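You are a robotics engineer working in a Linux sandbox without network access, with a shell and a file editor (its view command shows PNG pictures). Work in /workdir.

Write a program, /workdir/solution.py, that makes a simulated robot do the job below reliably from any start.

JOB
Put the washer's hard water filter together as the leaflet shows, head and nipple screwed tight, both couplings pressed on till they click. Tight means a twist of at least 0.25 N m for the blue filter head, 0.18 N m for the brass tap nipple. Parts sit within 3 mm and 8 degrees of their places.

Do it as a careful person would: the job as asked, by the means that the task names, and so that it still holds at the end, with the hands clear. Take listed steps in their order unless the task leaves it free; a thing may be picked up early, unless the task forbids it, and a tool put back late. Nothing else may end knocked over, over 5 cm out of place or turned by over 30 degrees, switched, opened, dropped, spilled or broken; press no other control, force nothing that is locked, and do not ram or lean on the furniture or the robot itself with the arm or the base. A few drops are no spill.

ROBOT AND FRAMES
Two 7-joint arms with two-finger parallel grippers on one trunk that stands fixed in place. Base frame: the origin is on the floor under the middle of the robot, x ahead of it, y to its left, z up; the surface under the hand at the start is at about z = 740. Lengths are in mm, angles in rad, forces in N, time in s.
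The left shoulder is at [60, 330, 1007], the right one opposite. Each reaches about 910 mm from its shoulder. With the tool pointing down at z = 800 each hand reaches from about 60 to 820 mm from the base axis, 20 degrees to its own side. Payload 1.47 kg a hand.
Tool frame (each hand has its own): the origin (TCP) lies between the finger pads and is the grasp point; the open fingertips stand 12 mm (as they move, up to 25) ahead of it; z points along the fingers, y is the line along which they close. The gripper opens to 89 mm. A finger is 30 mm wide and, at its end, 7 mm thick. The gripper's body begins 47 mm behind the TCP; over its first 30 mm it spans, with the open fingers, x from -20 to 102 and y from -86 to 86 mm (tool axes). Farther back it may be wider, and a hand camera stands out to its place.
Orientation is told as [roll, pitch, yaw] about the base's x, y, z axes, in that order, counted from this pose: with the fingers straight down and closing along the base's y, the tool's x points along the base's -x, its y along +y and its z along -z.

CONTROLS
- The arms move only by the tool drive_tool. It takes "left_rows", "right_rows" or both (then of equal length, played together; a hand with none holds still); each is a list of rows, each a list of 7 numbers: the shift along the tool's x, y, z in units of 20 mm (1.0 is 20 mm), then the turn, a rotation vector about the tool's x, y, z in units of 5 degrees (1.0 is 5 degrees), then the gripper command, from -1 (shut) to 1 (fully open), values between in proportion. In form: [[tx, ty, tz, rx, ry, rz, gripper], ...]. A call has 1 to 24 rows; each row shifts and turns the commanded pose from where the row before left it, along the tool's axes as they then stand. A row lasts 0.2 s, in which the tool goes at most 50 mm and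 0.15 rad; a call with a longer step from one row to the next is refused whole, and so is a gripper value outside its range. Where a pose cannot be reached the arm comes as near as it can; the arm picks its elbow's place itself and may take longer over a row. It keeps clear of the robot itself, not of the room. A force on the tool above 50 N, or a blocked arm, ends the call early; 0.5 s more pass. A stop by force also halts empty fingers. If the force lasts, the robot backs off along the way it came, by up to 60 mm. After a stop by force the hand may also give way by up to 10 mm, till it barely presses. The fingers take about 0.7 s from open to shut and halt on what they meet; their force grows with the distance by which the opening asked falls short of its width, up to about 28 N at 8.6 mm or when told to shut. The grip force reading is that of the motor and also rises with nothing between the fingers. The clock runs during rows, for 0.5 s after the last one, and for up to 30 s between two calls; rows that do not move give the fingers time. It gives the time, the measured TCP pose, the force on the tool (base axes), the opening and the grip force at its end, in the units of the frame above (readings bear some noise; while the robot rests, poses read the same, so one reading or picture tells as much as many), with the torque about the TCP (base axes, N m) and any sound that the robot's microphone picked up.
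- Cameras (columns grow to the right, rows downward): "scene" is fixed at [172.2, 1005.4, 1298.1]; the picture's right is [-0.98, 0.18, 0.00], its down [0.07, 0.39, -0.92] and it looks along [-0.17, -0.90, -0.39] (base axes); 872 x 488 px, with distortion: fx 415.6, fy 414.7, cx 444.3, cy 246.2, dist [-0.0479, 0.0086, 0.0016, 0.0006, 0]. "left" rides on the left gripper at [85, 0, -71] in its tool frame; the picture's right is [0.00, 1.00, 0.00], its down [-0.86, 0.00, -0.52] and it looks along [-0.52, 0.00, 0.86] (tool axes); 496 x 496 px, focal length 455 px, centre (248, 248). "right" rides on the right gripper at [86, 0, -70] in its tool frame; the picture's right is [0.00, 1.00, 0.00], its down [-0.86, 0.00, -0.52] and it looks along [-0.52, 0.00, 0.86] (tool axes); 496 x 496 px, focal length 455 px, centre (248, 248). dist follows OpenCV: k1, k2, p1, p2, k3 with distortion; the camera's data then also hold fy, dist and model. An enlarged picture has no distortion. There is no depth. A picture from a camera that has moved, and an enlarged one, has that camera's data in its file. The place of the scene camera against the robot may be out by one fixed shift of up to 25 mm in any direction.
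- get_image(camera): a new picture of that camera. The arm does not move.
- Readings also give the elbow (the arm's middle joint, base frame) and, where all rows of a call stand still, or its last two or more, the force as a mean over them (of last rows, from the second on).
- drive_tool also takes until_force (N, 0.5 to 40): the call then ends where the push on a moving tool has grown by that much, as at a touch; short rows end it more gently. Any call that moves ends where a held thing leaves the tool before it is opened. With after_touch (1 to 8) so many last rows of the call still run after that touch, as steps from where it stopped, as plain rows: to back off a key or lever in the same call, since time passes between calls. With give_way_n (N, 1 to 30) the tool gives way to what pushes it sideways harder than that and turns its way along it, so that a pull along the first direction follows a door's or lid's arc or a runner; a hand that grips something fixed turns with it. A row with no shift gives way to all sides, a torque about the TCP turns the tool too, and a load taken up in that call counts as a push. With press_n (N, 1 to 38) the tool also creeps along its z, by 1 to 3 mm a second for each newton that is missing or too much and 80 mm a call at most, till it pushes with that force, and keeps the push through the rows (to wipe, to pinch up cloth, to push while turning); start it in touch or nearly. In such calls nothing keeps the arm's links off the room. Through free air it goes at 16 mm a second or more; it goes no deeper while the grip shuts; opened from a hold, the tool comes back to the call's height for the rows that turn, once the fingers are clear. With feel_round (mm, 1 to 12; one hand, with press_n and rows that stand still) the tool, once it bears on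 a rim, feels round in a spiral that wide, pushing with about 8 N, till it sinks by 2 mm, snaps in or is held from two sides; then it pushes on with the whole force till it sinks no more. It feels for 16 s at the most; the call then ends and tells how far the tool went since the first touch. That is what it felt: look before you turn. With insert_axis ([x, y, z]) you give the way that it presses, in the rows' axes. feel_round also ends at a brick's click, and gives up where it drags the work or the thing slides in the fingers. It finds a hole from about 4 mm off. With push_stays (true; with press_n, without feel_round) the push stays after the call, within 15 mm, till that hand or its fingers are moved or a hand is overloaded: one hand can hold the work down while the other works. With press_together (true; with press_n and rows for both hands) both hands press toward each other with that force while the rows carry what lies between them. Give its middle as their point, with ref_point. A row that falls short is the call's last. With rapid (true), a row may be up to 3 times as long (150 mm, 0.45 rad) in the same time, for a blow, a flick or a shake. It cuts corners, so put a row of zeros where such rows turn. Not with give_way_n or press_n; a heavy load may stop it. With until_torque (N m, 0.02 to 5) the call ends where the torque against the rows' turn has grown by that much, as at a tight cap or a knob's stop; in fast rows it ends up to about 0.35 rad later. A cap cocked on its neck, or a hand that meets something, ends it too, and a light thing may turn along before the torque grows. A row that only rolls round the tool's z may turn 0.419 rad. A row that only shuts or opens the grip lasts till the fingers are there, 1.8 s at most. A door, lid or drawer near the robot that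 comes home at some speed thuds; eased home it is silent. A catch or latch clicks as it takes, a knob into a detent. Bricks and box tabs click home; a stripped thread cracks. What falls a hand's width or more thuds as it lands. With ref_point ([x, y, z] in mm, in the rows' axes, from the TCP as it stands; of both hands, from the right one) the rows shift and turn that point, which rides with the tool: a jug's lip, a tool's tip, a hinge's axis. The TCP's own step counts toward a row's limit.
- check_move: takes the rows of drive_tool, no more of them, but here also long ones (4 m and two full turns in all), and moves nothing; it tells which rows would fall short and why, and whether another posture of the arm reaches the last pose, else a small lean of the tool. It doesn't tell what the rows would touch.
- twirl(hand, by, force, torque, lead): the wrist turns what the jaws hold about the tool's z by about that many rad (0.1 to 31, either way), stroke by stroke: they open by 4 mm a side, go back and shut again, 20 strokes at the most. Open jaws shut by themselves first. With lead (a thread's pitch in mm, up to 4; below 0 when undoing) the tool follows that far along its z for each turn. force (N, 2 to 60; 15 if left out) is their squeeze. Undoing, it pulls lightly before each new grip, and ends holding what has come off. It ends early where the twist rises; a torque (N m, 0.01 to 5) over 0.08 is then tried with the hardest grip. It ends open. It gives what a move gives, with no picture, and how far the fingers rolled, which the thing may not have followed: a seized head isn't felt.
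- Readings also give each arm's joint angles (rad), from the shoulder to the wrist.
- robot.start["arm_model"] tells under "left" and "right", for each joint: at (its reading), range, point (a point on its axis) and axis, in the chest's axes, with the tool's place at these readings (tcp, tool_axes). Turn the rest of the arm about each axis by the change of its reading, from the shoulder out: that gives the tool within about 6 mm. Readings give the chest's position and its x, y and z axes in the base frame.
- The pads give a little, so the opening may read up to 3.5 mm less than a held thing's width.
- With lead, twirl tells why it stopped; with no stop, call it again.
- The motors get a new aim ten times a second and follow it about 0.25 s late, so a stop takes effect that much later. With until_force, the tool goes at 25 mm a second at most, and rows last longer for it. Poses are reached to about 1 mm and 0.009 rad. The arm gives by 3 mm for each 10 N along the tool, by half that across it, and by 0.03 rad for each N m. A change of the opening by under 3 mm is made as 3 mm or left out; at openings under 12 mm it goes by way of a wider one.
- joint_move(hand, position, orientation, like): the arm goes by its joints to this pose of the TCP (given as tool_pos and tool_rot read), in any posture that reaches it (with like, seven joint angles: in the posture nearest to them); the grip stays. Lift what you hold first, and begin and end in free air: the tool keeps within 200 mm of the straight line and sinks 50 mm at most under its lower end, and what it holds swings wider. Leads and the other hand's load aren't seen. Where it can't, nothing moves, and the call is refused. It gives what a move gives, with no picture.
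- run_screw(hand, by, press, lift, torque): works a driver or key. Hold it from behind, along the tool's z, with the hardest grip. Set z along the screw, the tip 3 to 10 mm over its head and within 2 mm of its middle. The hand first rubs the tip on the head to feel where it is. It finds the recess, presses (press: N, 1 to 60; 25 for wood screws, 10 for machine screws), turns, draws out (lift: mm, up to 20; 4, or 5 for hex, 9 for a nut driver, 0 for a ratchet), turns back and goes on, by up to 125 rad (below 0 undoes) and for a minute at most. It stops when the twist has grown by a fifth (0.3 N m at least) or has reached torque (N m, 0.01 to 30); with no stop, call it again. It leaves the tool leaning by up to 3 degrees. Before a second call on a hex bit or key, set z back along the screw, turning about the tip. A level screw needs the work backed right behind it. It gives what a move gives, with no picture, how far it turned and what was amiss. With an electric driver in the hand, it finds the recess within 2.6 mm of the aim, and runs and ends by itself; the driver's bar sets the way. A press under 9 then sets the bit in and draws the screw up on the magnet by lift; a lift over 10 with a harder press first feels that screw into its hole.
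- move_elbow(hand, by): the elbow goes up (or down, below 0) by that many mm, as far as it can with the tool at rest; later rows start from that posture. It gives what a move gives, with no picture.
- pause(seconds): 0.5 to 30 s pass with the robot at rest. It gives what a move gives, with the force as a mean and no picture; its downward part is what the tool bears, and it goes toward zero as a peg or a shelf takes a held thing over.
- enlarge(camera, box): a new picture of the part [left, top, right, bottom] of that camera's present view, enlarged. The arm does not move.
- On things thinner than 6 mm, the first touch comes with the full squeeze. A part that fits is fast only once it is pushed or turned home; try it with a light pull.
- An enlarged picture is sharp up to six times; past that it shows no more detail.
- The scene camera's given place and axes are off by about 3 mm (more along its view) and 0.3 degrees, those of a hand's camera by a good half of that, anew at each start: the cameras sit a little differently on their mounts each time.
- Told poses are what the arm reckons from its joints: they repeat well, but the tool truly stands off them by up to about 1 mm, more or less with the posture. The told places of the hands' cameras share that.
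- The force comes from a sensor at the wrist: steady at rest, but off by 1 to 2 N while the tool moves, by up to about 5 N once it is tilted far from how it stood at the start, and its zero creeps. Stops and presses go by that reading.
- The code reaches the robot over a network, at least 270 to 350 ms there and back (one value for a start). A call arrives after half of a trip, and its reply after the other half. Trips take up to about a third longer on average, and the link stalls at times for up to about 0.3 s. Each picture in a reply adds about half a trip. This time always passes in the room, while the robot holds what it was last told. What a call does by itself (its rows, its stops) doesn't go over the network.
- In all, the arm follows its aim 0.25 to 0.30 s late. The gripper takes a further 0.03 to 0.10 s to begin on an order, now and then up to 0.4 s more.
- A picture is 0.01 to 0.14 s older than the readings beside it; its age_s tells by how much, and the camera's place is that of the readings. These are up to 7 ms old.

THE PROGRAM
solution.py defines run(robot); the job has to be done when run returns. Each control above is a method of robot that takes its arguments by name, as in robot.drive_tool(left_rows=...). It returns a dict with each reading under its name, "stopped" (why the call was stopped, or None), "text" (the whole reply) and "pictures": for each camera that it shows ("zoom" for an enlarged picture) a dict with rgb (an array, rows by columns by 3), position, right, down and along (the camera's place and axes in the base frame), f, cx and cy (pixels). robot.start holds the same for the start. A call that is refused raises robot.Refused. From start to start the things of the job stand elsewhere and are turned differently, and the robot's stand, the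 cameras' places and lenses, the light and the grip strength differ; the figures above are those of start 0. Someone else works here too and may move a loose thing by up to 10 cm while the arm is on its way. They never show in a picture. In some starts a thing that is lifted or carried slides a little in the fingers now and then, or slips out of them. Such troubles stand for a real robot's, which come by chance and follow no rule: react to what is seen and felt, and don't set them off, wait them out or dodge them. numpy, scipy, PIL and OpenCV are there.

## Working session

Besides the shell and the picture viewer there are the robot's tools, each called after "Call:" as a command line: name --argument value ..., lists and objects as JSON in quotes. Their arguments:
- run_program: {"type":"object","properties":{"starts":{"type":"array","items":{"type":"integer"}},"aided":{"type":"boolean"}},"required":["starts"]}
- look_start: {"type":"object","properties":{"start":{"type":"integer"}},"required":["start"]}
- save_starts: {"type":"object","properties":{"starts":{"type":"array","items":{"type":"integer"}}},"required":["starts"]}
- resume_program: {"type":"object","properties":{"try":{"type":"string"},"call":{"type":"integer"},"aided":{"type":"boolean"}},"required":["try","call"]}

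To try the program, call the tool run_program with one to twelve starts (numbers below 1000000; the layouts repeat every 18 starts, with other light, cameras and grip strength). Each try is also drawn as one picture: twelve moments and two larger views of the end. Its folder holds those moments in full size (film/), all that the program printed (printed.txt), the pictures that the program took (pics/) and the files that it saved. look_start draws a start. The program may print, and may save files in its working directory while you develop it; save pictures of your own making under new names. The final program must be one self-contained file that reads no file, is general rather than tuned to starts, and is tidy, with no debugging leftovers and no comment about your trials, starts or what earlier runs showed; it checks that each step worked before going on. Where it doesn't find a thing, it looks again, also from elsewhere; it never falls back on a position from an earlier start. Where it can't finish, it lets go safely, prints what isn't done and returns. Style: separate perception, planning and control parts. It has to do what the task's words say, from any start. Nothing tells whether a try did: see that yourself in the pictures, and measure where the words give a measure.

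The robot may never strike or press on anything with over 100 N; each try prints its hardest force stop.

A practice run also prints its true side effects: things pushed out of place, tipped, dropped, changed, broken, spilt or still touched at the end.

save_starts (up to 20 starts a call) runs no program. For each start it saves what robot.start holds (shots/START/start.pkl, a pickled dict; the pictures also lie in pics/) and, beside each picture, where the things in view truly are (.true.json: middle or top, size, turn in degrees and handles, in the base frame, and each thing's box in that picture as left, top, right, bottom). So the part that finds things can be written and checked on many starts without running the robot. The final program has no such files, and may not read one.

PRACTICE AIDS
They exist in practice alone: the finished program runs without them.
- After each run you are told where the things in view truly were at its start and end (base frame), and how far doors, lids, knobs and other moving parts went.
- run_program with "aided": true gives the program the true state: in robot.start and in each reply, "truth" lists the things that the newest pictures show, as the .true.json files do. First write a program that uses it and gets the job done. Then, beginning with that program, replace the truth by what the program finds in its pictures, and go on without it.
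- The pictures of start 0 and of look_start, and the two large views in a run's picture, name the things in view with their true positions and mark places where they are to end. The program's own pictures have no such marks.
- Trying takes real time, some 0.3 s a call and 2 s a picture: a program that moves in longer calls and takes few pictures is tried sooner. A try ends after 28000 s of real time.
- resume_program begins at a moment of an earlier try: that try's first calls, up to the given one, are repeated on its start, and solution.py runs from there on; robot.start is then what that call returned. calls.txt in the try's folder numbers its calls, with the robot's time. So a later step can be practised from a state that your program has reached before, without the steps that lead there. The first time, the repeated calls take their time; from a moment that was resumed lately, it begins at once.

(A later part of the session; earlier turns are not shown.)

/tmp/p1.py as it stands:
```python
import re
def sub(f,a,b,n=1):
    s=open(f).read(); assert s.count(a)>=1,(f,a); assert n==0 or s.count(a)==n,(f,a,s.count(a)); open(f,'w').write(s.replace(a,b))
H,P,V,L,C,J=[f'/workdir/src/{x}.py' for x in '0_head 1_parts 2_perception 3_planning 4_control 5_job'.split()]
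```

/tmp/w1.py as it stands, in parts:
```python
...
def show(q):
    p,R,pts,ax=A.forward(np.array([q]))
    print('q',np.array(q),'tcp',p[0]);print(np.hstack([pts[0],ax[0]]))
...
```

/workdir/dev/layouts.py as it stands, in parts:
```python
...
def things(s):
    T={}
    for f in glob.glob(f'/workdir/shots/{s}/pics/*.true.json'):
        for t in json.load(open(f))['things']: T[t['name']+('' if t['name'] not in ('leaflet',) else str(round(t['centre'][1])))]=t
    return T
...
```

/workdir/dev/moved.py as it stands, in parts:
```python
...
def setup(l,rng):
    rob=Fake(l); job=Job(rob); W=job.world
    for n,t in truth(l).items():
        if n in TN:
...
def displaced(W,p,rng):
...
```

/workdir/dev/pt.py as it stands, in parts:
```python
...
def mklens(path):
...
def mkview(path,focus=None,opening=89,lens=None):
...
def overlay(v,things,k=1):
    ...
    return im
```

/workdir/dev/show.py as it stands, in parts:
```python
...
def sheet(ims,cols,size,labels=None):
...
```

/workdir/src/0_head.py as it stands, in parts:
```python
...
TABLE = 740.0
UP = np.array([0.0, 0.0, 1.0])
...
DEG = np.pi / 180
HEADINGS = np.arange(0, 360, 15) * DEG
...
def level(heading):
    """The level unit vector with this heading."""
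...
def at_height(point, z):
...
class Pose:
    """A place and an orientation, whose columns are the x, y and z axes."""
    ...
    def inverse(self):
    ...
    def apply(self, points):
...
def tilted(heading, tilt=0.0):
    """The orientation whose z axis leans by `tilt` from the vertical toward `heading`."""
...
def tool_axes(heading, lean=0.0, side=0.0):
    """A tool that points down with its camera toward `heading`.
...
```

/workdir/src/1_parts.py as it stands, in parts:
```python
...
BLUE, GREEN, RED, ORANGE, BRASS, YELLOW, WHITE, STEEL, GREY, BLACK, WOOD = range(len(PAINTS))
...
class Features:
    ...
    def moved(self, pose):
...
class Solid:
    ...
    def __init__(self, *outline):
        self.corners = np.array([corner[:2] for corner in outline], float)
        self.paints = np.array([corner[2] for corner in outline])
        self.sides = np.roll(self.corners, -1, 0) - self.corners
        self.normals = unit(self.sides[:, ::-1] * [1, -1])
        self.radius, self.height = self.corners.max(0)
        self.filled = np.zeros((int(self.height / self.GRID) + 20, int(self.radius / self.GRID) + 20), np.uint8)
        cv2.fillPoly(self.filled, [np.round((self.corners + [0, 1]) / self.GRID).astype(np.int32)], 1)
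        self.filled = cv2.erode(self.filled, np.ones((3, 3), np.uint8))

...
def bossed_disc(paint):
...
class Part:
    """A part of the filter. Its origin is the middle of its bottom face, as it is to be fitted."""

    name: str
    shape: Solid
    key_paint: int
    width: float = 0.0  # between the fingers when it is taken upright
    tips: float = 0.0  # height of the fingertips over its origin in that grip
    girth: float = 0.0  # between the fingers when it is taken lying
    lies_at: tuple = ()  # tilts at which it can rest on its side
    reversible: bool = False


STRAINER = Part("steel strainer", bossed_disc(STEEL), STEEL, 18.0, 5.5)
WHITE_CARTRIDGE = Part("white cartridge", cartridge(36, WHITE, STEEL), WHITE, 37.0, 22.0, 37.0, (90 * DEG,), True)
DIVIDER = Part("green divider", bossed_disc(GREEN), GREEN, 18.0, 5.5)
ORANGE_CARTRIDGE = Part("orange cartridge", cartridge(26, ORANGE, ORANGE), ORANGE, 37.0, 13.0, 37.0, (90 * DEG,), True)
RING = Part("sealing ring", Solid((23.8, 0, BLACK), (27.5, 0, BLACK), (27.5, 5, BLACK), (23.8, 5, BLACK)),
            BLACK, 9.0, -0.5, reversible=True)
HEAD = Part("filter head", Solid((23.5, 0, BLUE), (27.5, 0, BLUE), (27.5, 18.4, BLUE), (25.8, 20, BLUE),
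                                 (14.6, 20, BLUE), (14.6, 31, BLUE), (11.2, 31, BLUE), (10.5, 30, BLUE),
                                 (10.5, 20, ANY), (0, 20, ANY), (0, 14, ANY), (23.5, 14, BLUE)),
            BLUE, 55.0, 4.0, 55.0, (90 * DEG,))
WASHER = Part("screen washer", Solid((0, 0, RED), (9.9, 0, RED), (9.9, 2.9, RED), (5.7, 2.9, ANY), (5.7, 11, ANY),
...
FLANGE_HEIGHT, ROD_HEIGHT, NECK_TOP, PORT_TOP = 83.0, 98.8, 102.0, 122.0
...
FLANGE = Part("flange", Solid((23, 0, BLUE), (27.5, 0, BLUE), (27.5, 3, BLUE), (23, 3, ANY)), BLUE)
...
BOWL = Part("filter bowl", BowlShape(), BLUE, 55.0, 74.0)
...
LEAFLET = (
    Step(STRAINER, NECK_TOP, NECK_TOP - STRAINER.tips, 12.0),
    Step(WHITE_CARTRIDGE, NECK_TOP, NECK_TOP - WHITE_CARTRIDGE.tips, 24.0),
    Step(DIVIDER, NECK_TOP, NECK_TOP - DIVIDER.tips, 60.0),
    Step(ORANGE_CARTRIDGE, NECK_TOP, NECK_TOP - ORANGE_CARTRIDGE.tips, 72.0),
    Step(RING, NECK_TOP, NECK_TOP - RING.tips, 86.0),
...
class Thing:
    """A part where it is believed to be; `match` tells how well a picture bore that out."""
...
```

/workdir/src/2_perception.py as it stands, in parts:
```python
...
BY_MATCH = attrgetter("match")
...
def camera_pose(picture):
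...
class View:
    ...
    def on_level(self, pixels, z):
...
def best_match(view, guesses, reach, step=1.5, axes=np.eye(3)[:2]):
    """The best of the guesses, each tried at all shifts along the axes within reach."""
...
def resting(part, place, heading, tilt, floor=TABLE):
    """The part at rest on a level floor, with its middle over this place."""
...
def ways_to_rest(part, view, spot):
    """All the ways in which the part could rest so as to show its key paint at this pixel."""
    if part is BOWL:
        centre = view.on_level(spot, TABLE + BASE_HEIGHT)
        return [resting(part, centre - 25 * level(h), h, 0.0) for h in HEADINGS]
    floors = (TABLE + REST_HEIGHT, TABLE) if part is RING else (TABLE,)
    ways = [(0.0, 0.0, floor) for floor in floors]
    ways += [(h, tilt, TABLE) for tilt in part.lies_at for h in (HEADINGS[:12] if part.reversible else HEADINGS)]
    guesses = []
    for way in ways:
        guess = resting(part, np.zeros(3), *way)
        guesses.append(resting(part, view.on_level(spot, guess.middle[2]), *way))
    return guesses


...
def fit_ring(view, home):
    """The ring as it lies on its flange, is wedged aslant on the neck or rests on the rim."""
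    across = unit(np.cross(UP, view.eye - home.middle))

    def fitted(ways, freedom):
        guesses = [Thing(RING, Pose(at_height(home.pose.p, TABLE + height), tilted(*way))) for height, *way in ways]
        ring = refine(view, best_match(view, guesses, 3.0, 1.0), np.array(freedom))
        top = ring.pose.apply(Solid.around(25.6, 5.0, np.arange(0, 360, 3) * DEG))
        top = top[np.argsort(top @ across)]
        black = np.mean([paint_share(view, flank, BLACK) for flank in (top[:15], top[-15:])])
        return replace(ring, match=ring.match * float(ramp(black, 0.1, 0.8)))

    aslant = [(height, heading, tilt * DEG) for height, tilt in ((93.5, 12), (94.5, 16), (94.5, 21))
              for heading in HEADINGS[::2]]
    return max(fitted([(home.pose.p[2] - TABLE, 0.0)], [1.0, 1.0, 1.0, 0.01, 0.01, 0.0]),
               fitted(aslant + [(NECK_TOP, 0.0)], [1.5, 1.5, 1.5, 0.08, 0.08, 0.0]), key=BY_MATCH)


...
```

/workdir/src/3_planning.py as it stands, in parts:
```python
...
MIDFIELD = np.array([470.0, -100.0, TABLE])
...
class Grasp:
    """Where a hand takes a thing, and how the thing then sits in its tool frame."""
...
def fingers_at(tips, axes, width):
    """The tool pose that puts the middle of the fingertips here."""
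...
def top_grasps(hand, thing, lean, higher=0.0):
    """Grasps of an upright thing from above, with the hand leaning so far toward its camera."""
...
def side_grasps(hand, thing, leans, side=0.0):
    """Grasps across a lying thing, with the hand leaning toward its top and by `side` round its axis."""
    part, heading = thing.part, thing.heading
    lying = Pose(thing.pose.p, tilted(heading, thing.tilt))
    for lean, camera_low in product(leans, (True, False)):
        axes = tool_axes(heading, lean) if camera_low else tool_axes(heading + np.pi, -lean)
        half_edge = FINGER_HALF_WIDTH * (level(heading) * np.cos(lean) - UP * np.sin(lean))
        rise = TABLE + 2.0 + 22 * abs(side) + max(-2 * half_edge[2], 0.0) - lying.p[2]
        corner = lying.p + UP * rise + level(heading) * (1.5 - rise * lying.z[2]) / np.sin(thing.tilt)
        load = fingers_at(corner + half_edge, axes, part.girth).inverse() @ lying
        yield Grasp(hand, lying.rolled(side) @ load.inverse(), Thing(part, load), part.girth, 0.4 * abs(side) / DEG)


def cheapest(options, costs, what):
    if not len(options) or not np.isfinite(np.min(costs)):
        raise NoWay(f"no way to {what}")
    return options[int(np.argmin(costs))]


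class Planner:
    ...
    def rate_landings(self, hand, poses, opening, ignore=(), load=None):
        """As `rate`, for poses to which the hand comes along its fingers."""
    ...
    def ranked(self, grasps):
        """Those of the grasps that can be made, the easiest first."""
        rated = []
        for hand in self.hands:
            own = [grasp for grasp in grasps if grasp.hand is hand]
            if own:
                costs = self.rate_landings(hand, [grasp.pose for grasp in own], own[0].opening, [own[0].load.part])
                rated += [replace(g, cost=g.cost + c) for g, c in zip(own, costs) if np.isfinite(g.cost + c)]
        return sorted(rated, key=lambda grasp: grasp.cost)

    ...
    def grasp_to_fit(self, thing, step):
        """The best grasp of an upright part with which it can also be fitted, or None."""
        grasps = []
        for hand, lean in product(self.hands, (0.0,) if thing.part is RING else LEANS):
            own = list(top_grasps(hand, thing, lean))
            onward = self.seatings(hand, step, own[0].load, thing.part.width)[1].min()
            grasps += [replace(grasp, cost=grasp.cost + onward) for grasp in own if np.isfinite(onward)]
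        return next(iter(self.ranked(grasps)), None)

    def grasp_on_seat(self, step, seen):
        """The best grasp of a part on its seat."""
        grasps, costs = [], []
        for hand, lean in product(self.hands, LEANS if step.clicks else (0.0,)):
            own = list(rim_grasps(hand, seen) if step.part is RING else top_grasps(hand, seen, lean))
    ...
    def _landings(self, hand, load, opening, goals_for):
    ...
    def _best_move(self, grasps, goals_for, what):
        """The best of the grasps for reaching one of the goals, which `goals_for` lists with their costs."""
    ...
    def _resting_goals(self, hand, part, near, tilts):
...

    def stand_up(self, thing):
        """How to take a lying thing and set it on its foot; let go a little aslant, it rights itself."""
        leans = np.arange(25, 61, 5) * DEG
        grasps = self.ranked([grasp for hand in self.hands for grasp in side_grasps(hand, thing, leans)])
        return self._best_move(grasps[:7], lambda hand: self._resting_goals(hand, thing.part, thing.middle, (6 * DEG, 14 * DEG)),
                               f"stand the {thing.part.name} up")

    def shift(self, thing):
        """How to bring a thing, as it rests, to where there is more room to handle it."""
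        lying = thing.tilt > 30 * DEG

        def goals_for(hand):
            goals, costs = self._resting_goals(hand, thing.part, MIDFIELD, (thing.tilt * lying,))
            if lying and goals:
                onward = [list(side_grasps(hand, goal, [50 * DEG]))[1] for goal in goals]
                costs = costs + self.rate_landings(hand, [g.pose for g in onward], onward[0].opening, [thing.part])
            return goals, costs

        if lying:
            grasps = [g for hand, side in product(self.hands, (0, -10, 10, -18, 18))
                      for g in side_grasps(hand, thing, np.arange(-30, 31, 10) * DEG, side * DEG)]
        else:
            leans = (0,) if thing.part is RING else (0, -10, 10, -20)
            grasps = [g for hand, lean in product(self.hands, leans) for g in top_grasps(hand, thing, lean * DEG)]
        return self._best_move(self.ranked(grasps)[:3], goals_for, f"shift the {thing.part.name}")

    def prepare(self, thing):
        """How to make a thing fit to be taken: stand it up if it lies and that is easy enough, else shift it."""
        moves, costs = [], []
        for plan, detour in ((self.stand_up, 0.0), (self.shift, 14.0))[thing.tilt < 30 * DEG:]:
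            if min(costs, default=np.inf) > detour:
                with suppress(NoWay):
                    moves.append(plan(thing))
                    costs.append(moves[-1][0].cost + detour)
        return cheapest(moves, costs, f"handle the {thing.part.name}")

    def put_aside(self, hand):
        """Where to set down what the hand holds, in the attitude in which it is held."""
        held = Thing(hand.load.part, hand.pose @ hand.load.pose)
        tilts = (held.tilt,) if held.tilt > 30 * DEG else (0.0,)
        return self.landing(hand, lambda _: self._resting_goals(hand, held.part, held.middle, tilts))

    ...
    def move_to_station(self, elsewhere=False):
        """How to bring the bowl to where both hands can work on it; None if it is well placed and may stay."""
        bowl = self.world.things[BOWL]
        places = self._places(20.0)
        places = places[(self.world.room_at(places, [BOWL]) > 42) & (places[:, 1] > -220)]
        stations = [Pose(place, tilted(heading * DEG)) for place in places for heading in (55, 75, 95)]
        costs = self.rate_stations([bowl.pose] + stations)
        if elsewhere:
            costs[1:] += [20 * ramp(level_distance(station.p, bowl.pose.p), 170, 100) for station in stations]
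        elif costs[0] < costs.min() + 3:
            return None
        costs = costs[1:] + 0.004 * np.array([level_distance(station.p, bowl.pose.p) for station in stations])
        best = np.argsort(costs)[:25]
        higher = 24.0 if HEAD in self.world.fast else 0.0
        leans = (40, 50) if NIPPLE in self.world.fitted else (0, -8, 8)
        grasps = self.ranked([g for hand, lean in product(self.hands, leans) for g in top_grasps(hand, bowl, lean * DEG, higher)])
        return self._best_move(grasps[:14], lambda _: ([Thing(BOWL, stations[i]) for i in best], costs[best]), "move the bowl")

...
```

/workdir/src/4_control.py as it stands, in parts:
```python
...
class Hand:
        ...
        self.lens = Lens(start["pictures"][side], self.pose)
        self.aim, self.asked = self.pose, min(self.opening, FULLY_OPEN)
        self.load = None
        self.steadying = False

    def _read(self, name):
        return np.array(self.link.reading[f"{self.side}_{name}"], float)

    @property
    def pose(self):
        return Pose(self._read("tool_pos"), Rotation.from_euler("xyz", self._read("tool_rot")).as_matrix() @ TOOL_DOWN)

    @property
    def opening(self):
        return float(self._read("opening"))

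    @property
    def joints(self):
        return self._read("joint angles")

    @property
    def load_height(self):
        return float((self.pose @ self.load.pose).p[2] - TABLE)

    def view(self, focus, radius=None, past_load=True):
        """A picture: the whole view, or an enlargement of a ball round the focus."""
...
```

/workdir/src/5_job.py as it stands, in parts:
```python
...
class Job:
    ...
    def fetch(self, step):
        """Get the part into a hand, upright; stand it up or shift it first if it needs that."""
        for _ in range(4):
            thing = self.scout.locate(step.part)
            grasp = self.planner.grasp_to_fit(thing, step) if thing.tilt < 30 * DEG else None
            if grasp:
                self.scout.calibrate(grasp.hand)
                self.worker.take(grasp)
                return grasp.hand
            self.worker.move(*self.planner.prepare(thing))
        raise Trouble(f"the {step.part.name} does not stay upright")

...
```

```bash
cd /workdir; cp -r src bak/src_042; cat > /tmp/p40.py <<'E'
exec(open('/tmp/p1.py').read())
sub(P,'''        self.radius, self.height = self.corners.max(0)
''','''        self.radius, self.height = self.corners.max(0)
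        self.belly = self.corners[self.corners[:, 0] == self.radius, 1].mean()  # the height at which it is widest
''')
sub(P,"lies_at: tuple = ()  # tilts at which it can rest on its side","lies_at: tuple = ()  # tilts at which it can rest on its side or its top")
sub(P,'bossed_disc(STEEL), STEEL, 18.0, 5.5)','bossed_disc(STEEL), STEEL, 18.0, 5.5, 38.0, (np.pi,))')
sub(P,'bossed_disc(GREEN), GREEN, 18.0, 5.5)','bossed_disc(GREEN), GREEN, 18.0, 5.5, 38.0, (np.pi,))')
sub(P,"BLUE, 55.0, 4.0, 55.0, (90 * DEG,))","BLUE, 55.0, 4.0, 55.0, (90 * DEG, 135 * DEG, np.pi))")
sub(P,'''    @property
    def raised(self):''','''    @property
    def upright(self):
        return self.tilt < 30 * DEG

    @property
    def capsized(self):
        return self.tilt > 125 * DEG

    @property
    def raised(self):''')
sub(V,'''    ways += [(h, tilt, TABLE) for tilt in part.lies_at for h in (HEADINGS[:12] if part.reversible else HEADINGS)]
''','''    for tilt in part.lies_at:
        ways += [(heading, tilt, TABLE) for heading in HEADINGS[:1 if tilt == np.pi else 12 if part.reversible else None]]
''')
sub(L,'''def cheapest(options''','''def corner_grasps(hand, thing, leans):
    """Grasps with the lowest corners of the pads, for a hand that may lean far; a lying thing is taken by its ends."""
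    part, ways = thing.part, [(heading, heading) for heading in HEADINGS]
    if thing.upright:
        point, width = thing.pose.p + UP * (part.tips + 4.5), part.width
    elif thing.capsized:
        point, width = thing.pose.apply(UP * part.shape.belly), part.girth
        ways = ways if thing.tilt > 170 * DEG else [(thing.heading, thing.heading)]
    else:
        point, width = thing.middle, part.shape.height
        ways = [(thing.heading, thing.heading + side * np.pi / 2) for side in (1, -1)]
    for (its_heading, heading), lean, camera_low in product(ways, leans, (True, False)):
        axes = tool_axes(heading, lean) if camera_low else tool_axes(heading + np.pi, -lean)
        pose = fingers_at(point + 4.5 * axes[:, 2] + 10 * np.sign(np.round(axes[2, 0], 2)) * axes[:, 0], axes, width)
        load = pose.inverse() @ Pose(thing.pose.p, tilted(its_heading, thing.tilt))
        yield Grasp(hand, pose, Thing(part, load), width, 0.0 if thing.capsized else 20.0)


def cheapest(options''')
sub(L,'''        for hand in self.hands:
            own = [grasp for grasp in grasps if grasp.hand is hand]
            if own:
                costs = self.rate_landings(hand, [grasp.pose for grasp in own], own[0].opening, [own[0].load.part])
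                rated += [replace(g, cost=g.cost + c) for g, c in zip(own, costs) if np.isfinite(g.cost + c)]
''','''        for hand, opening in dict.fromkeys((grasp.hand, grasp.opening) for grasp in grasps):
            own = [grasp for grasp in grasps if grasp.hand is hand and grasp.opening == opening]
            costs = self.rate_landings(hand, [grasp.pose for grasp in own], opening, [own[0].load.part])
            rated += [replace(g, cost=g.cost + c) for g, c in zip(own, costs) if np.isfinite(g.cost + c)]
''')
sub(L,'''    def shift(self, thing):
        """How to bring a thing, as it rests, to where there is more room to handle it."""
        lying = thing.tilt > 30 * DEG

        def goals_for(hand):
            goals, costs = self._resting_goals(hand, thing.part, MIDFIELD, (thing.tilt * lying,))
''','''    def turn_over(self, thing):
        """How to take a capsized thing and lay it on its side; a disc is set on its edge, so as to fall on its foot."""
        on_side = thing.part.lies_at[0] < np.pi
        leans, tilts = ((30, 40, 50, 60), (90,)) if on_side else ((45, 64, 67), (70, 74))
        grasps = self.ranked([g for hand in self.hands for g in corner_grasps(hand, thing, np.array(leans) * DEG)])
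        kinds = {(g.hand, round(g.pose.R[2, 0], 2)): g for g in reversed(grasps)}
        return self._best_move(list(kinds.values()), lambda hand: self._resting_goals(hand, thing.part, thing.middle, np.array(tilts) * DEG),
                               f"turn the {thing.part.name} over")

    def shift(self, thing):
        """How to bring a thing, as it rests, to where there is more room to handle it."""
        lying = not (thing.upright or thing.capsized)

        def goals_for(hand):
            goals, costs = self._resting_goals(hand, thing.part, MIDFIELD, (0.0 if thing.upright else thing.tilt,))
''')
sub(L,'''        if lying:
            grasps = [g for hand, side in product(self.hands, (0, -10, 10, -18, 18))
                      for g in side_grasps(hand, thing, np.arange(-30, 31, 10) * DEG, side * DEG)]
        else:
            leans = (0,) if thing.part is RING else (0, -10, 10, -20)
            grasps = [g for hand, lean in product(self.hands, leans) for g in top_grasps(hand, thing, lean * DEG)]
        return''','''        grasps = []
        for hand in self.hands:
            if lying:
                for side in np.array([0, -10, 10, -18, 18]) * DEG:
                    grasps += side_grasps(hand, thing, np.arange(-30, 31, 10) * DEG, side)
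            elif thing.upright:
                for lean in (0,) if thing.part is RING else (0, -10, 10, -20):
                    grasps += top_grasps(hand, thing, lean * DEG)
            if thing.part is not RING:
                grasps += corner_grasps(hand, thing, np.array([0, 30, 45, 60][not thing.capsized:]) * DEG)
        return''')
sub(L,'''        """How to make a thing fit to be taken: stand it up if it lies and that is easy enough, else shift it."""
        moves, costs = [], []
        for plan, detour in ((self.stand_up, 0.0), (self.shift, 14.0))[thing.tilt < 30 * DEG:]:
''','''        """How to make a thing fit to be taken: right it if need be and if that is easy enough, else shift it."""
        moves, costs = [], []
        for plan, detour in ((self.turn_over if thing.capsized else self.stand_up, 0.0), (self.shift, 14.0))[thing.upright:]:
''')
sub(L,"else (0, -8, 8)\n","else (0, -8, 8, -25, 25)\n")
sub(L,"tilts = (held.tilt,) if held.tilt > 30 * DEG else (0.0,)","tilts = (0.0 if held.upright else held.tilt,)")
sub(J,"if thing.tilt < 30 * DEG else None","if thing.upright else None")
E
python3 /tmp/p40.py; cat > dev/capsized.py <<'E'
exec(open('/workdir/dev/moved.py').read())
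t0=time.time()
for l in eval(sys.argv[1]):
    rng=np.random.default_rng(int(sys.argv[2])*100+l); job=setup(l,rng); W=job.world; P=job.planner
    mv=P.move_to_station()
    def land(mv):
        g,gf=mv; goals,c=P._landings(g.hand,g.load,g.opening,gf); return goals[int(np.argmin(c))]
    if mv: W.things[BOWL]=land(mv)
    out=[]
    for step in LEAFLET:
        p=step.part; t=W.things[p]
        if p in (STRAINER,DIVIDER,HEAD):
          for tilt in (180,135)[:1+(p is HEAD)]:
            W.things[p]=resting(p,displaced(W,p,rng)[0].middle,rng.uniform(0,7)*(tilt<180),tilt*DEG); s=p.name[-4:]+':'
            for k in range(4):
                t1=time.time()
                try: mv=P.prepare(W.things[p])
                except NoWay: s+='NOWAY'; break
                g=mv[0]; goal=land(mv); rel=goal.pose@g.load.pose.inverse()
                s+=f"[{g.hand.side[0]}{np.arcsin(-g.pose.R[2,0])/DEG:.0f}>{np.arcsin(-rel.R[2,0])/DEG:.0f} t{goal.tilt/DEG:.0f} c{g.cost:.0f} {time.time()-t1:.0f}s]"
                W.things[p]=goal
                if goal.tilt<80*DEG: break
            out.append(s); W.things[p]=t
        if p is RING: W.rest=t.middle
        del W.things[p]; W.fitted[p]=step.home
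    print(l,' '.join(out),flush=True)
E
export OMP_NUM_THREADS=1 OPENBLAS_NUM_THREADS=1; (timeout 560 python3 dev/capsized.py "range(0,18,2)" 0 > /tmp/m0.txt 2>&1 &  timeout 560 python3 dev/capsized.py "range(1,18,2)" 0 > /tmp/m1.txt 2>&1; wait); cat /tmp/m0.txt /tmp/m1.txt
```

```text
0 iner:[l-67>39 t74 c13 1s] ider:[l-64>42 t74 c14 1s] head:[r-60>30 t90 c3 1s][r-45>31 t14 c3 1s] head:[r30>-15 t90 c1 0s][r-45>31 t14 c3 1s]
2 iner:[r-64>42 t74 c12 1s] ider:[r-67>39 t74 c13 1s] head:[r-60>30 t90 c2 1s][r30>-54 t6 c2 0s] head:[r-0>-0 t135 c2 0s][l-30>15 t90 c2 0s][r-50>34 t6 c5 1s]
4 iner:[r-64>42 t74 c13 0s] ider:[r-64>42 t74 c12 0s] head:[r-60>30 t90 c2 1s][r30>-54 t6 c3 0s] head:[r-30>15 t90 c0 0s][r10>10 t90 c2 0s][r30>-54 t6 c2 1s]
6 iner:[l-64>42 t74 c15 1s] ider:[r-64>42 t74 c13 1s] head:[r-60>30 t90 c4 0s][r-10>-10 t90 c4 0s][r30>-54 t6 c3 1s] head:[r-60>-15 t90 c6 0s][r-40>36 t14 c3 0s]
8 iner:[l-0>-0 t180 c4 1s][l-64>42 t74 c12 1s] ider:[r-0>-0 t180 c2 1s][l-64>42 t74 c12 1s] head:[r40>-50 t90 c2 0s][r-10>-10 t90 c3 0s][r30>-54 t6 c2 1s] head:[r30>-15 t90 c1 0s][r25>-51 t14 c6 0s]
10 iner:[l-64>42 t74 c12 1s] ider:[r-64>42 t74 c12 1s] head:[r-60>30 t90 c2 1s][r25>-51 t14 c5 0s] head:[r-50>-5 t90 c5 0s][r30>-54 t6 c2 1s]
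12 iner:[l-64>42 t74 c12 1s] ider:[l-64>42 t74 c13 1s] head:[r40>-50 t90 c3 1s][r-20>-20 t90 c3 0s][r-50>34 t6 c2 1s] head:[r30>-15 t90 c0 0s][r-45>31 t14 c3 1s]
14 iner:[r-64>42 t74 c14 1s] ider:[r-67>39 t74 c15 1s] head:[r40>-50 t90 c6 1s][r-45>31 t14 c3 1s] head:[r30>-15 t90 c1 0s][r-20>-20 t90 c3 0s][r30>-54 t6 c3 1s]
16 iner:[l-67>39 t74 c12 1s] ider:[l-64>42 t74 c12 1s] head:[l-60>30 t90 c2 1s][l-40>36 t14 c4 1s] head:[r-30>15 t90 c2 0s][l30>-54 t6 c3 1s]
1 iner:[r-64>42 t74 c12 1s] ider:[r30>30 t180 c2 1s][r-30>-30 t180 c1 1s][r-30>-30 t180 c1 1s][r-30>-30 t180 c1 1s] head:[r40>-50 t90 c4 1s][r30>-46 t14 c6 1s] head:[r-30>15 t90 c3 0s][l-40>36 t14 c7 1s]
3 iner:[r-64>42 t74 c12 1s] ider:[r-30>-30 t180 c9 1s][r-67>39 t74 c12 1s] head:[l-60>30 t90 c2 1s][l-40>36 t14 c7 1s] head:[l-0>-0 t135 c1 0s][r30>-15 t90 c0 0s][r-40>36 t14 c5 1s]
5 iner:[l-67>39 t74 c14 1s] ider:[l-67>39 t74 c12 1s] head:[r40>-50 t90 c3 1s][r-0>-0 t90 c3 0s][r-45>31 t14 c3 1s] head:[r-0>-0 t135 c1 0s][r-0>0 t135 c0 0s][r-0>0 t135 c0 0s][r-0>0 t135 c0 0s]
7 iner:[l-67>39 t74 c13 1s] ider:[r-64>42 t74 c12 1s] head:[l40>-50 t90 c3 1s][l-35>41 t14 c5 1s] head:[l-40>5 t90 c2 0s][l30>-54 t6 c3 1s]
9 iner:[r-67>39 t74 c12 1s] ider:[r-0>-0 t180 c2 1s][r-30>-30 t180 c1 1s][r30>30 t180 c1 1s][r30>30 t180 c1 1s] head:[r-50>40 t90 c4 1s][r-20>-20 t90 c3 0s][r30>-46 t14 c3 1s] head:[r-60>-15 t90 c8 1s][r30>-46 t14 c3 1s]
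11 iner:[l-64>42 t74 c19 1s] ider:[l-64>42 t74 c13 1s] head:[r-60>30 t90 c2 1s][r-20>-20 t90 c3 0s][r-45>31 t14 c3 1s] head:[r-0>0 t135 c3 0s][l-30>15 t90 c3 1s][l25>-51 t14 c4 1s]
13 iner:[l-64>42 t74 c12 1s] ider:[l45>-61 t74 c15 1s] head:[l-60>30 t90 c2 1s][r-55>29 t6 c6 1s] head:[l-40>5 t90 c1 0s][l30>-54 t6 c3 1s]
15 iner:[l-67>39 t74 c15 1s] ider:[l-67>39 t74 c13 1s] head:[l-60>30 t90 c2 1s][l30>-54 t6 c2 1s] head:[r30>-15 t90 c1 0s][r-35>41 t14 c5 1s]
17 iner:[l-67>39 t74 c12 1s] ider:[l-64>42 t74 c12 1s] head:[r-50>40 t90 c3 0s][r-10>-10 t90 c4 0s][r30>-54 t6 c2 1s] head:NOWAY
```

```bash
cd /workdir; cat > /tmp/p41.py <<'E'
exec(open('/tmp/p1.py').read())
sub(L,'''    part, ways = thing.part, [(heading, heading) for heading in HEADINGS]
''','''    part, ways = thing.part, [(heading, heading) for heading in thing.heading + HEADINGS]
''')
sub(L,'''        ways = ways if thing.tilt > 170 * DEG else [(thing.heading, thing.heading)]
''','''        ways = ways if thing.tilt > 170 * DEG else ways[:1]
''')
sub(L,'''        yield Grasp(hand, pose, Thing(part, load), width, 0.0 if thing.capsized else 20.0)
''','''        yield Grasp(hand, pose, Thing(part, load), width, 0.0 if thing.capsized else 20.0)


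def righting_grasps(hand, thing, leans):
    return (corner_grasps if thing.capsized else side_grasps)(hand, thing, np.array(leans) * DEG)
''')
s=open(L).read()
a=s.index('    def stand_up(self, thing):'); b=s.index('    def put_aside')
s=s[:a]+'''    def stand_up(self, thing):
        """How to take a thing that isn't upright and turn it toward its foot."""
        leans, tilts = way_up(thing)
        grasps = self.ranked([grasp for hand in self.hands for grasp in righting_grasps(hand, thing, leans)])
        best_of_each_lean = {(grasp.hand, round(grasp.pose.R[2, 0], 2)): grasp for grasp in reversed(grasps)}
        return self._best_move(sorted(best_of_each_lean.values(), key=attrgetter("cost"))[:10],
                               lambda hand: self._resting_goals(hand, thing.part, thing.middle, np.array(tilts) * DEG),
                               f"stand the {thing.part.name} up")

    def shift(self, thing):
        """How to bring a thing, as it rests, to where there is more room to handle it."""
        def goals_for(hand):
            goals, costs = self._resting_goals(hand, thing.part, MIDFIELD, (0.0 if thing.upright else thing.tilt,))
            if goals and not thing.upright:
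                onward = [list(islice(righting_grasps(hand, goal, way_up(thing)[0][-2:]), 2))[1] for goal in goals]
                costs = costs + self.rate_landings(hand, [g.pose for g in onward], onward[0].opening, [thing.part])
            return goals, costs

        grasps = self.ranked([grasp for hand in self.hands for grasp in shifting_grasps(hand, thing)])
        return self._best_move(grasps[:4], goals_for, f"shift the {thing.part.name}")

    def prepare(self, thing):
        """How to make a thing fit to be taken: stand it up if need be and if that is easy enough, else shift it."""
        moves, costs = [], []
        for plan, detour in ((self.stand_up, 0.0), (self.shift, 14.0))[thing.upright:]:
            if min(costs, default=np.inf) > detour:
                with suppress(NoWay):
                    moves.append(plan(thing))
                    costs.append(moves[-1][0].cost + detour)
        return cheapest(moves, costs, f"handle the {thing.part.name}")

'''+s[b:]
open(L,'w').write(s)
sub(L,'''def cheapest(options''','''def way_up(thing):
    """The leans at which to take a thing that isn't upright and the tilts at which to let it go, in degrees.

    Let go aslant, a thing rights itself; a disc does so even from its edge. The head is first laid on its side.
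    """
    if not thing.capsized:
        return (25, 30, 35, 40, 45, 55, 50, 60), (6, 14)
    return ((30, 40, 50, 60), (90,)) if thing.part is HEAD else ((45, 64, 67), (70, 74))


def shifting_grasps(hand, thing):
    """All the grasps with which a thing could be carried as it rests."""
    if thing.upright:
        for lean in (0,) if thing.part is RING else (0, -10, 10, -20):
            yield from top_grasps(hand, thing, lean * DEG)
    elif not thing.capsized:
        for side in (0, -10, 10, -18, 18):
            yield from side_grasps(hand, thing, np.arange(-30, 31, 10) * DEG, side * DEG)
    if thing.part is not RING:
        yield from corner_grasps(hand, thing, np.array([0, 30, 45, 60]) * DEG)


def cheapest(options''')
E
python3 /tmp/p41.py; export OMP_NUM_THREADS=1 OPENBLAS_NUM_THREADS=1; (timeout 560 python3 dev/capsized.py "range(0,18,2)" 0 > /tmp/m0.txt 2>&1 &  timeout 560 python3 dev/capsized.py "range(1,18,2)" 0 > /tmp/m1.txt 2>&1; wait); cat /tmp/m0.txt /tmp/m1.txt | sed 's/ [0-9]s\]/]/g'
```

```text
0 iner:[l-67>39 t74 c13] ider:[l-64>42 t74 c14] head:[r-60>30 t90 c3][r-45>31 t14 c3] head:[r30>-15 t90 c1][r-45>31 t14 c3]
2 iner:[r-64>42 t74 c12] ider:[r-67>39 t74 c13] head:[r-60>30 t90 c2][r30>-54 t6 c2] head:[r-0>0 t135 c2][r-30>15 t90 c0][l-55>29 t6 c12]
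4 iner:[r-64>42 t74 c13] ider:[r-64>42 t74 c12] head:[r-60>30 t90 c2][r30>-54 t6 c3] head:[r-30>15 t90 c0][r10>10 t90 c2][r30>-54 t6 c2]
6 iner:[l-64>42 t74 c15] ider:[r-64>42 t74 c13] head:[r-60>30 t90 c4][r-10>-10 t90 c4][r-55>29 t6 c2] head:[r-60>-15 t90 c6][r-40>36 t14 c3]
8 iner:[r45>-61 t74 c18] ider:[r45>-61 t74 c18] head:[r40>-50 t90 c2][r-10>-10 t90 c3][r30>-54 t6 c2] head:[r30>-15 t90 c1][r25>-51 t14 c6]
10 iner:[l-64>42 t74 c12] ider:[r-64>42 t74 c12] head:[r-60>30 t90 c2][r25>-51 t14 c5] head:[r-50>-5 t90 c5][r30>-54 t6 c2]
12 iner:[l-64>42 t74 c12] ider:[l-64>42 t74 c13] head:[r40>-50 t90 c3][r-20>-20 t90 c3][r-55>29 t6 c2] head:[r30>-15 t90 c0][r-45>31 t14 c3]
14 iner:[r-64>42 t74 c14] ider:[r-67>39 t74 c15] head:[r40>-50 t90 c6][r-45>31 t14 c3] head:[r30>-15 t90 c1][r-20>-20 t90 c3][r35>-49 t6 c3]
16 iner:[l-67>39 t74 c12] ider:[l-64>42 t74 c12] head:[r40>-50 t90 c3][r-45>31 t14 c3] head:[r-30>15 t90 c2][l-55>29 t6 c3]
1 iner:[r-64>42 t74 c12] ider:[l-64>42 t74 c19] head:[r40>-50 t90 c4][r30>-46 t14 c6] head:[r-30>15 t90 c3][l-40>36 t14 c7]
3 iner:[r-64>42 t74 c12] ider:[r-30>-30 t180 c15][r-64>42 t74 c12] head:[l40>-50 t90 c2][l25>-51 t14 c4] head:[l-0>-0 t135 c2][l-30>15 t90 c0][l-55>29 t6 c2]
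5 iner:[l-67>39 t74 c14] ider:[l-67>39 t74 c12] head:[r40>-50 t90 c3][r-0>-0 t90 c3][r-55>29 t6 c2] head:[r-0>-0 t135 c2][r-30>15 t90 c0][l-55>29 t6 c14]
7 iner:[l-67>39 t74 c13] ider:[r-64>42 t74 c12] head:[l40>-50 t90 c3][l-35>41 t14 c5] head:[l-40>5 t90 c2][l-55>29 t6 c3]
9 iner:[r-67>39 t74 c12] ider:[r-64>42 t74 c17] head:[r-50>40 t90 c4][r-20>-20 t90 c3][r-55>29 t6 c2] head:[r-60>-15 t90 c8][r30>-46 t14 c3]
11 iner:[l-64>42 t74 c19] ider:[l-64>42 t74 c13] head:[r-60>30 t90 c2][r-20>-20 t90 c3][r-55>29 t6 c2] head:[r-0>0 t135 c4][r-30>15 t90 c1][l25>-51 t14 c7]
13 iner:[l-64>42 t74 c12] ider:[l45>-61 t74 c15] head:[l-60>30 t90 c2][r-55>29 t6 c6] head:[l-40>5 t90 c1][l-55>29 t6 c3]
15 iner:[l-67>39 t74 c15] ider:[l-67>39 t74 c13] head:[r40>-50 t90 c2][r-35>41 t14 c5] head:[r30>-15 t90 c1][r-35>41 t14 c5]
17 iner:[l-67>39 t74 c12] ider:[l-64>42 t74 c12] head:[r-50>40 t90 c3][r-10>-10 t90 c4][r30>-54 t6 c2] head:NOWAY
```

```bash
cd /workdir; cat > /tmp/p42.py <<'E'
exec(open('/tmp/p1.py').read())
sub(L,"(25, 30, 35, 40, 45, 55, 50, 60), (6, 14)","range(25, 61, 5), (6, 14)")
sub(L,"[list(islice(righting_grasps(hand, goal, way_up(thing)[0][-2:]), 2))[1] for goal in goals]","[next(righting_grasps(hand, goal, way_up(thing)[0][-2:])) for goal in goals]")
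sub(L,"product(leans, (True, False))","product(leans, (False, True))")
sub(L,"product(ways, leans, (True, False))","product(ways, leans, (False, True))")
sub(V,'''    """The ring as it lies on its flange, is wedged aslant on the neck or rests on the rim."""''','''    """The ring as it lies on its flange, is wedged aslant on the neck, hangs from it or rests on the rim."""''')
sub(V,'''        guesses = [Thing(RING, Pose(at_height(home.pose.p, TABLE + height), tilted(*way))) for height, *way in ways]
''','''        guesses = [Thing(RING, Pose(at_height(home.pose.p + aside * level(heading), TABLE + height), tilted(heading, tilt * DEG)))
                   for height, aside, tilt in ways for heading in HEADINGS[::2 if tilt else 24]]
''')
sub(V,'''    aslant = [(height, heading, tilt * DEG) for height, tilt in ((93.5, 12), (94.5, 16), (94.5, 21))
              for heading in HEADINGS[::2]]
    return max(fitted([(home.pose.p[2] - TABLE, 0.0)], [1.0, 1.0, 1.0, 0.01, 0.01, 0.0]),
               fitted(aslant + [(NECK_TOP, 0.0)], [1.5, 1.5, 1.5, 0.08, 0.08, 0.0]), key=BY_MATCH)
''','''    aslant = [(93.5, 0, 12), (94.5, 0, 16), (94.5, 0, 21), (NECK_TOP, 0, 0)]
    hanging = [(94.0, 5, 30), (93.5, 8, 38), (93.0, 10.5, 45), (92.5, 13, 53)]
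    return max(fitted([(home.pose.p[2] - TABLE, 0, 0)], [1.0, 1.0, 1.0, 0.01, 0.01, 0.0]),
               *(fitted(ways, [1.5, 1.5, 1.5, 0.08, 0.08, 0.0]) for ways in (aslant, hanging)), key=BY_MATCH)
''')
E
python3 /tmp/p42.py; cat > /tmp/t.py <<'E'
__name__='x';exec(open('/workdir/dev/show.py').read())
run='/workdir/runs/042_start254/pics/'
ims=[];labs=[]
zs=sorted(glob.glob(run+'*_zoom.png')); n=[int(z.split('/')[-1].split('_')[0]) for z in zs]
LL=mklens(run+'004_left.png')
for k,z in sorted(zip(n,zs)):
    if k>220 and k-1 in n:
        c=np.array([460.3,18.7,826])
        if k<262: 
            p=load(z); cam=camera_pose(p); c=None
        if c is None: continue
        v=mkview(z,c,89,LL); t0=time.time(); r=fit_ring(v,Thing(RING,Pose(c,np.eye(3))))
        print(k,round(r.match,2),r.middle,r.tilt/DEG,r.heading/DEG,round(time.time()-t0,2)); ims.append(overlay(v,[r])); labs.append(f'{k} {r.match:.2f}')
sheet(ims[:8],4,330,labs)
E
python3 /tmp/t.py
```

```text
309 0.0 [457.3  15.7 828.5] 0.0 0.0 0.24
348 0.0 [457.3  15.7 828.5] 0.0 0.0 0.16
387 0.0 [457.3  15.7 828.5] 0.0 0.0 0.2
469 0.5 [472.88  19.76 833.59] 53.24843543057123 0.0049432676138711495 0.26
506 0.0 [459.46  19.01 828.19] 0.35430770140080453 -0.0005405638237525092 0.15
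542 0.51 [472.47  19.68 833.75] 53.87590501137753 0.02687216562364915 0.11
628 0.0 [457.3  15.7 828.5] 0.0 0.0 0.11
664 0.0 [457.3  15.7 828.5] 0.0 0.0 0.22
701 0.0 [457.3  15.7 828.5] 0.0 0.0 0.15
782 0.54 [471.78  21.24 833.84] 54.34784477075397 0.04961429625906951 0.13
```

View /tmp/a.png

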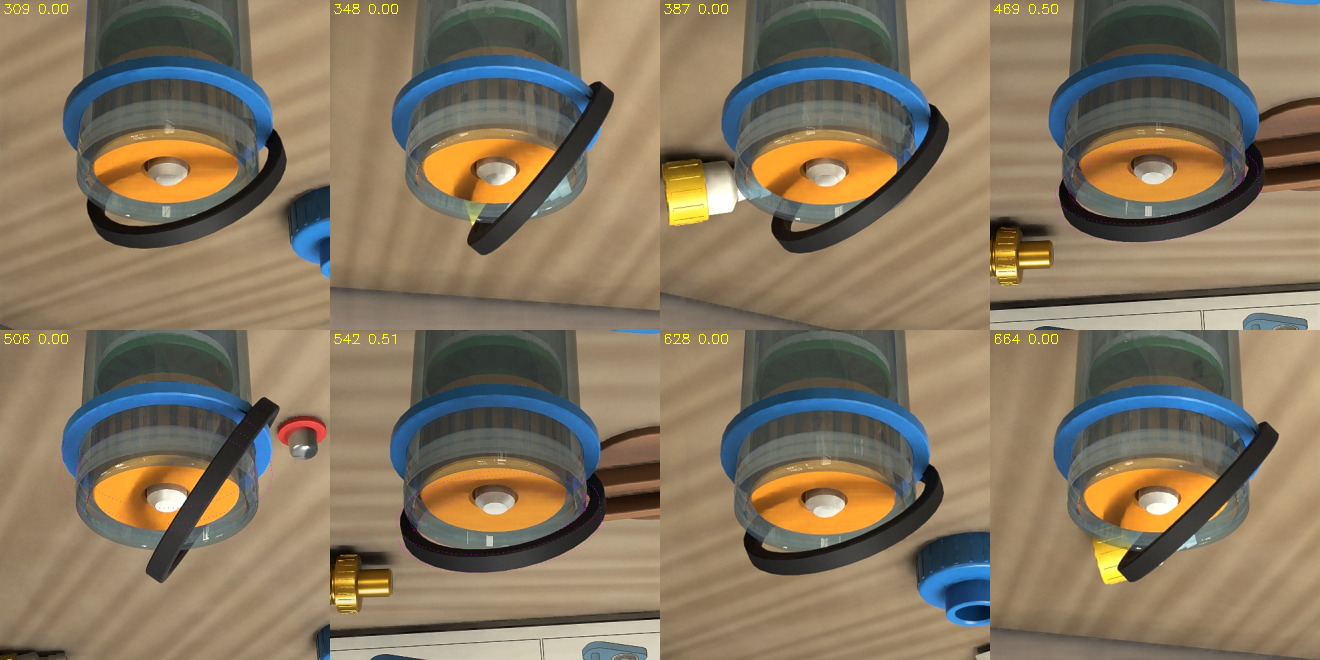

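```bash
cd /workdir; exec 2>&1; python3 - <<'E'
exec(open('/tmp/p1.py').read())
sub(V,"[(94.0, 5, 30), (93.5, 8, 38), (93.0, 10.5, 45), (92.5, 13, 53)]","[(94.0, 5, 30), (93.5, 8, 39), (93.0, 10, 47), (92.5, 11, 54), (92.0, 13, 61)]")
E
cat > /tmp/t.py <<'E'
__name__='x';exec(open('/workdir/dev/show.py').read())
run='/workdir/runs/042_start254/pics/'
ims=[];labs=[]
zs=sorted(glob.glob(run+'*_zoom.png')); n=[int(z.split('/')[-1].split('_')[0]) for z in zs]
LL=mklens(run+'004_left.png')
for k,z in sorted(zip(n,zs)):
    if k>220 and k-1 in n:
        v=mkview(z,None,89,LL); c=v.on_level(np.array([248.,248]),836.5); v=mkview(z,c,89,LL)
        fl=best_match(v,[Thing(FLANGE,Pose(at_height(c,823),np.eye(3)))],6,1.); c=at_height(fl.pose.p,826)
        t0=time.time(); r=fit_ring(v,Thing(RING,Pose(c,np.eye(3))))
        print(k,round(r.match,2),r.middle-c,round(r.tilt/DEG),round(r.heading/DEG),round(time.time()-t0,2)); ims.append(overlay(v,[r])); labs.append(f'{k} {r.match:.2f}')
sheet(ims[:8],4,330,labs)
E
python3 /tmp/t.py
```

```text
225 0.4 [ 9.04  1.84 10.04] 39 30 0.33
309 0.25 [ 1.06  3.23 10.05] 28 90 0.12
348 0.32 [13.93  0.2   8.48] 52 0 0.09
387 0.22 [ 3.28 -3.12  2.86] 1 0 0.14
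469 0.44 [12.54 -1.26  7.41] 61 0 0.13
506 0.72 [11.94 -0.74  6.84] 60 0 0.12
542 0.51 [11.41 -0.21  8.13] 61 0 0.09
628 0.24 [3.32 0.01 2.91] 0 0 0.11
664 0.6 [12.15 -3.96  9.27] 46 0 0.09
701 0.37 [ 8.35  1.28 10.83] 28 30 0.1
782 0.53 [11.65 -1.03  7.73] 59 0 0.12
```

```bash
cd /workdir; exec 2>&1; cat > /tmp/t.py <<'E'
__name__='x';exec(open('/workdir/dev/show.py').read())
run='/workdir/runs/042_start254/pics/'
ims=[];labs=[]
zs=sorted(glob.glob(run+'*_zoom.png')); n=[int(z.split('/')[-1].split('_')[0]) for z in zs]
LL=mklens(run+'004_left.png')
for k,z in sorted(zip(n,zs)):
    if k>220 and k-1 in n:
        v=mkview(z,None,89,LL); c=v.on_level(np.array([248.,248]),836.5); v=mkview(z,c,89,LL)
        c=at_height(c,826)
        t0=time.time(); r=fit_ring(v,Thing(RING,Pose(c,np.eye(3))))
        print(k,round(r.match,2),r.middle-c,round(r.tilt/DEG),round(r.heading/DEG),round(time.time()-t0,2)); ims.append(overlay(v,[r,Thing(FLANGE,Pose(c-3*UP,np.eye(3)))])); labs.append(f'{k} {r.match:.2f}')
sheet(ims[:9],3,460,labs)
E
python3 /tmp/t.py
```

```text
225 0.37 [8.85 3.91 9.82] 38 30 0.34
309 0.27 [ 2.45  1.48 11.28] 19 90 0.19
348 0.32 [13.93  1.2   8.48] 52 0 0.13
387 0.25 [ 3.42 -2.68  2.84] 0 0 0.14
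469 0.53 [14.73  0.01  7.22] 56 0 0.15
506 0.72 [10.83  2.55  7.03] 60 0 0.14
542 0.53 [11.97  0.57  7.44] 59 0 0.14
628 0.24 [3.32 0.01 2.91] 0 0 0.14
664 0.6 [12.15 -1.96  9.27] 46 0 0.15
701 0.44 [ 8.17  0.89 10.61] 28 30 0.15
782 0.54 [12.83  0.73  7.95] 55 0 0.15
```

View /tmp/a.png

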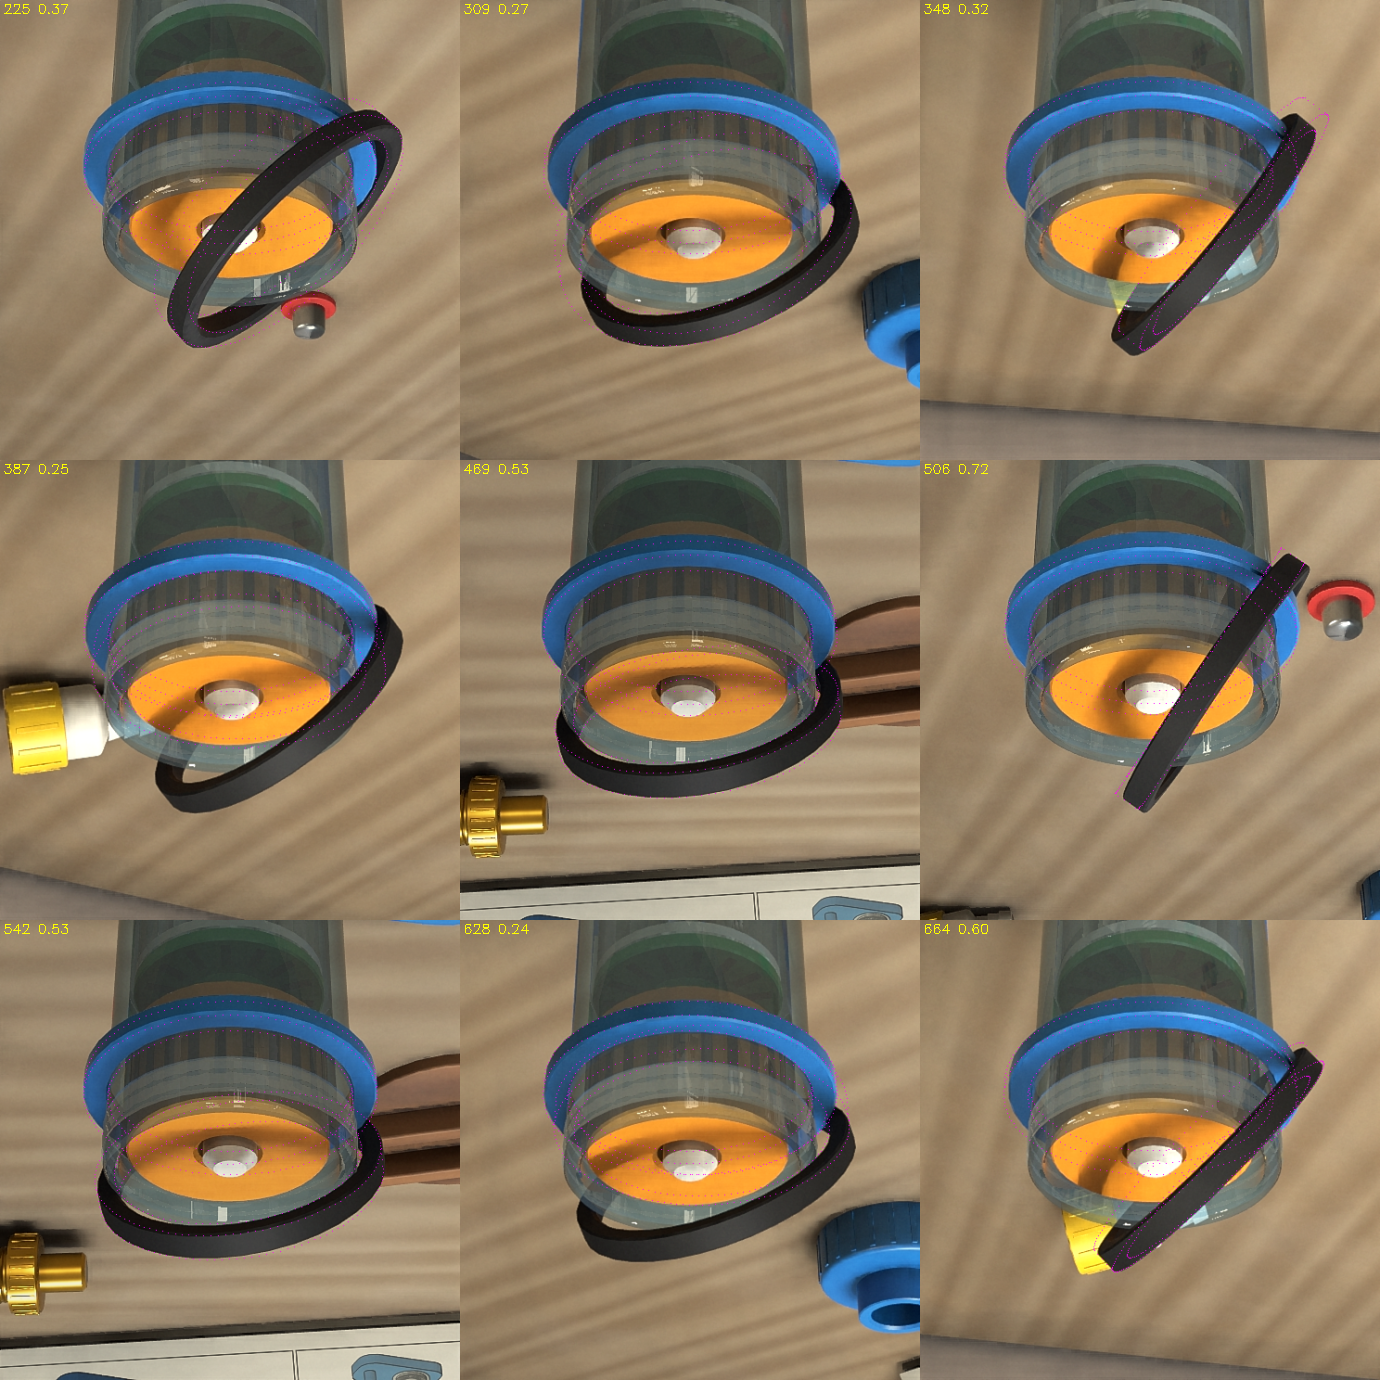

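```bash
cd /workdir; exec 2>&1; python3 - <<'E'
exec(open('/tmp/p1.py').read())
sub(V,"for heading in HEADINGS[::2 if tilt else 24]]","for heading in (HEADINGS if tilt else [0.0])]")
sub(V,"[1.5, 1.5, 1.5, 0.08, 0.08, 0.0]) for","[1.5, 1.5, 1.5, 0.08, 0.08, 0.08]) for")
sub(V,"[(94.0, 5, 30), (93.5, 8, 39), (93.0, 10, 47), (92.5, 11, 54), (92.0, 13, 61)]","[(94.0, 5, 30), (93.5, 8, 39), (93.0, 10, 47), (92.5, 11, 55)]")
E
python3 /tmp/t.py
```

```text
225 0.64 [10.69  1.73  9.33] 42 16 0.33
309 0.31 [ 2.53  2.21 10.3 ] 22 103 0.23
348 0.13 [-2.71  1.55 10.71] 24 45 0.21
387 0.25 [ 3.42 -2.68  2.84] 0 0 0.15
469 0.54 [14.16  0.2   7.2 ] 58 4 0.15
506 0.75 [11.07  3.06  7.58] 60 2 0.17
542 0.33 [-0.9   0.22 10.6 ] 16 164 0.22
628 0.49 [13.22 -4.85  8.23] 55 -16 0.18
664 0.56 [12.61 -4.25  7.88] 55 -15 0.14
701 0.49 [12.56 -4.66  7.83] 55 -16 0.15
782 0.55 [12.59  0.75  8.08] 55 2 0.15
```

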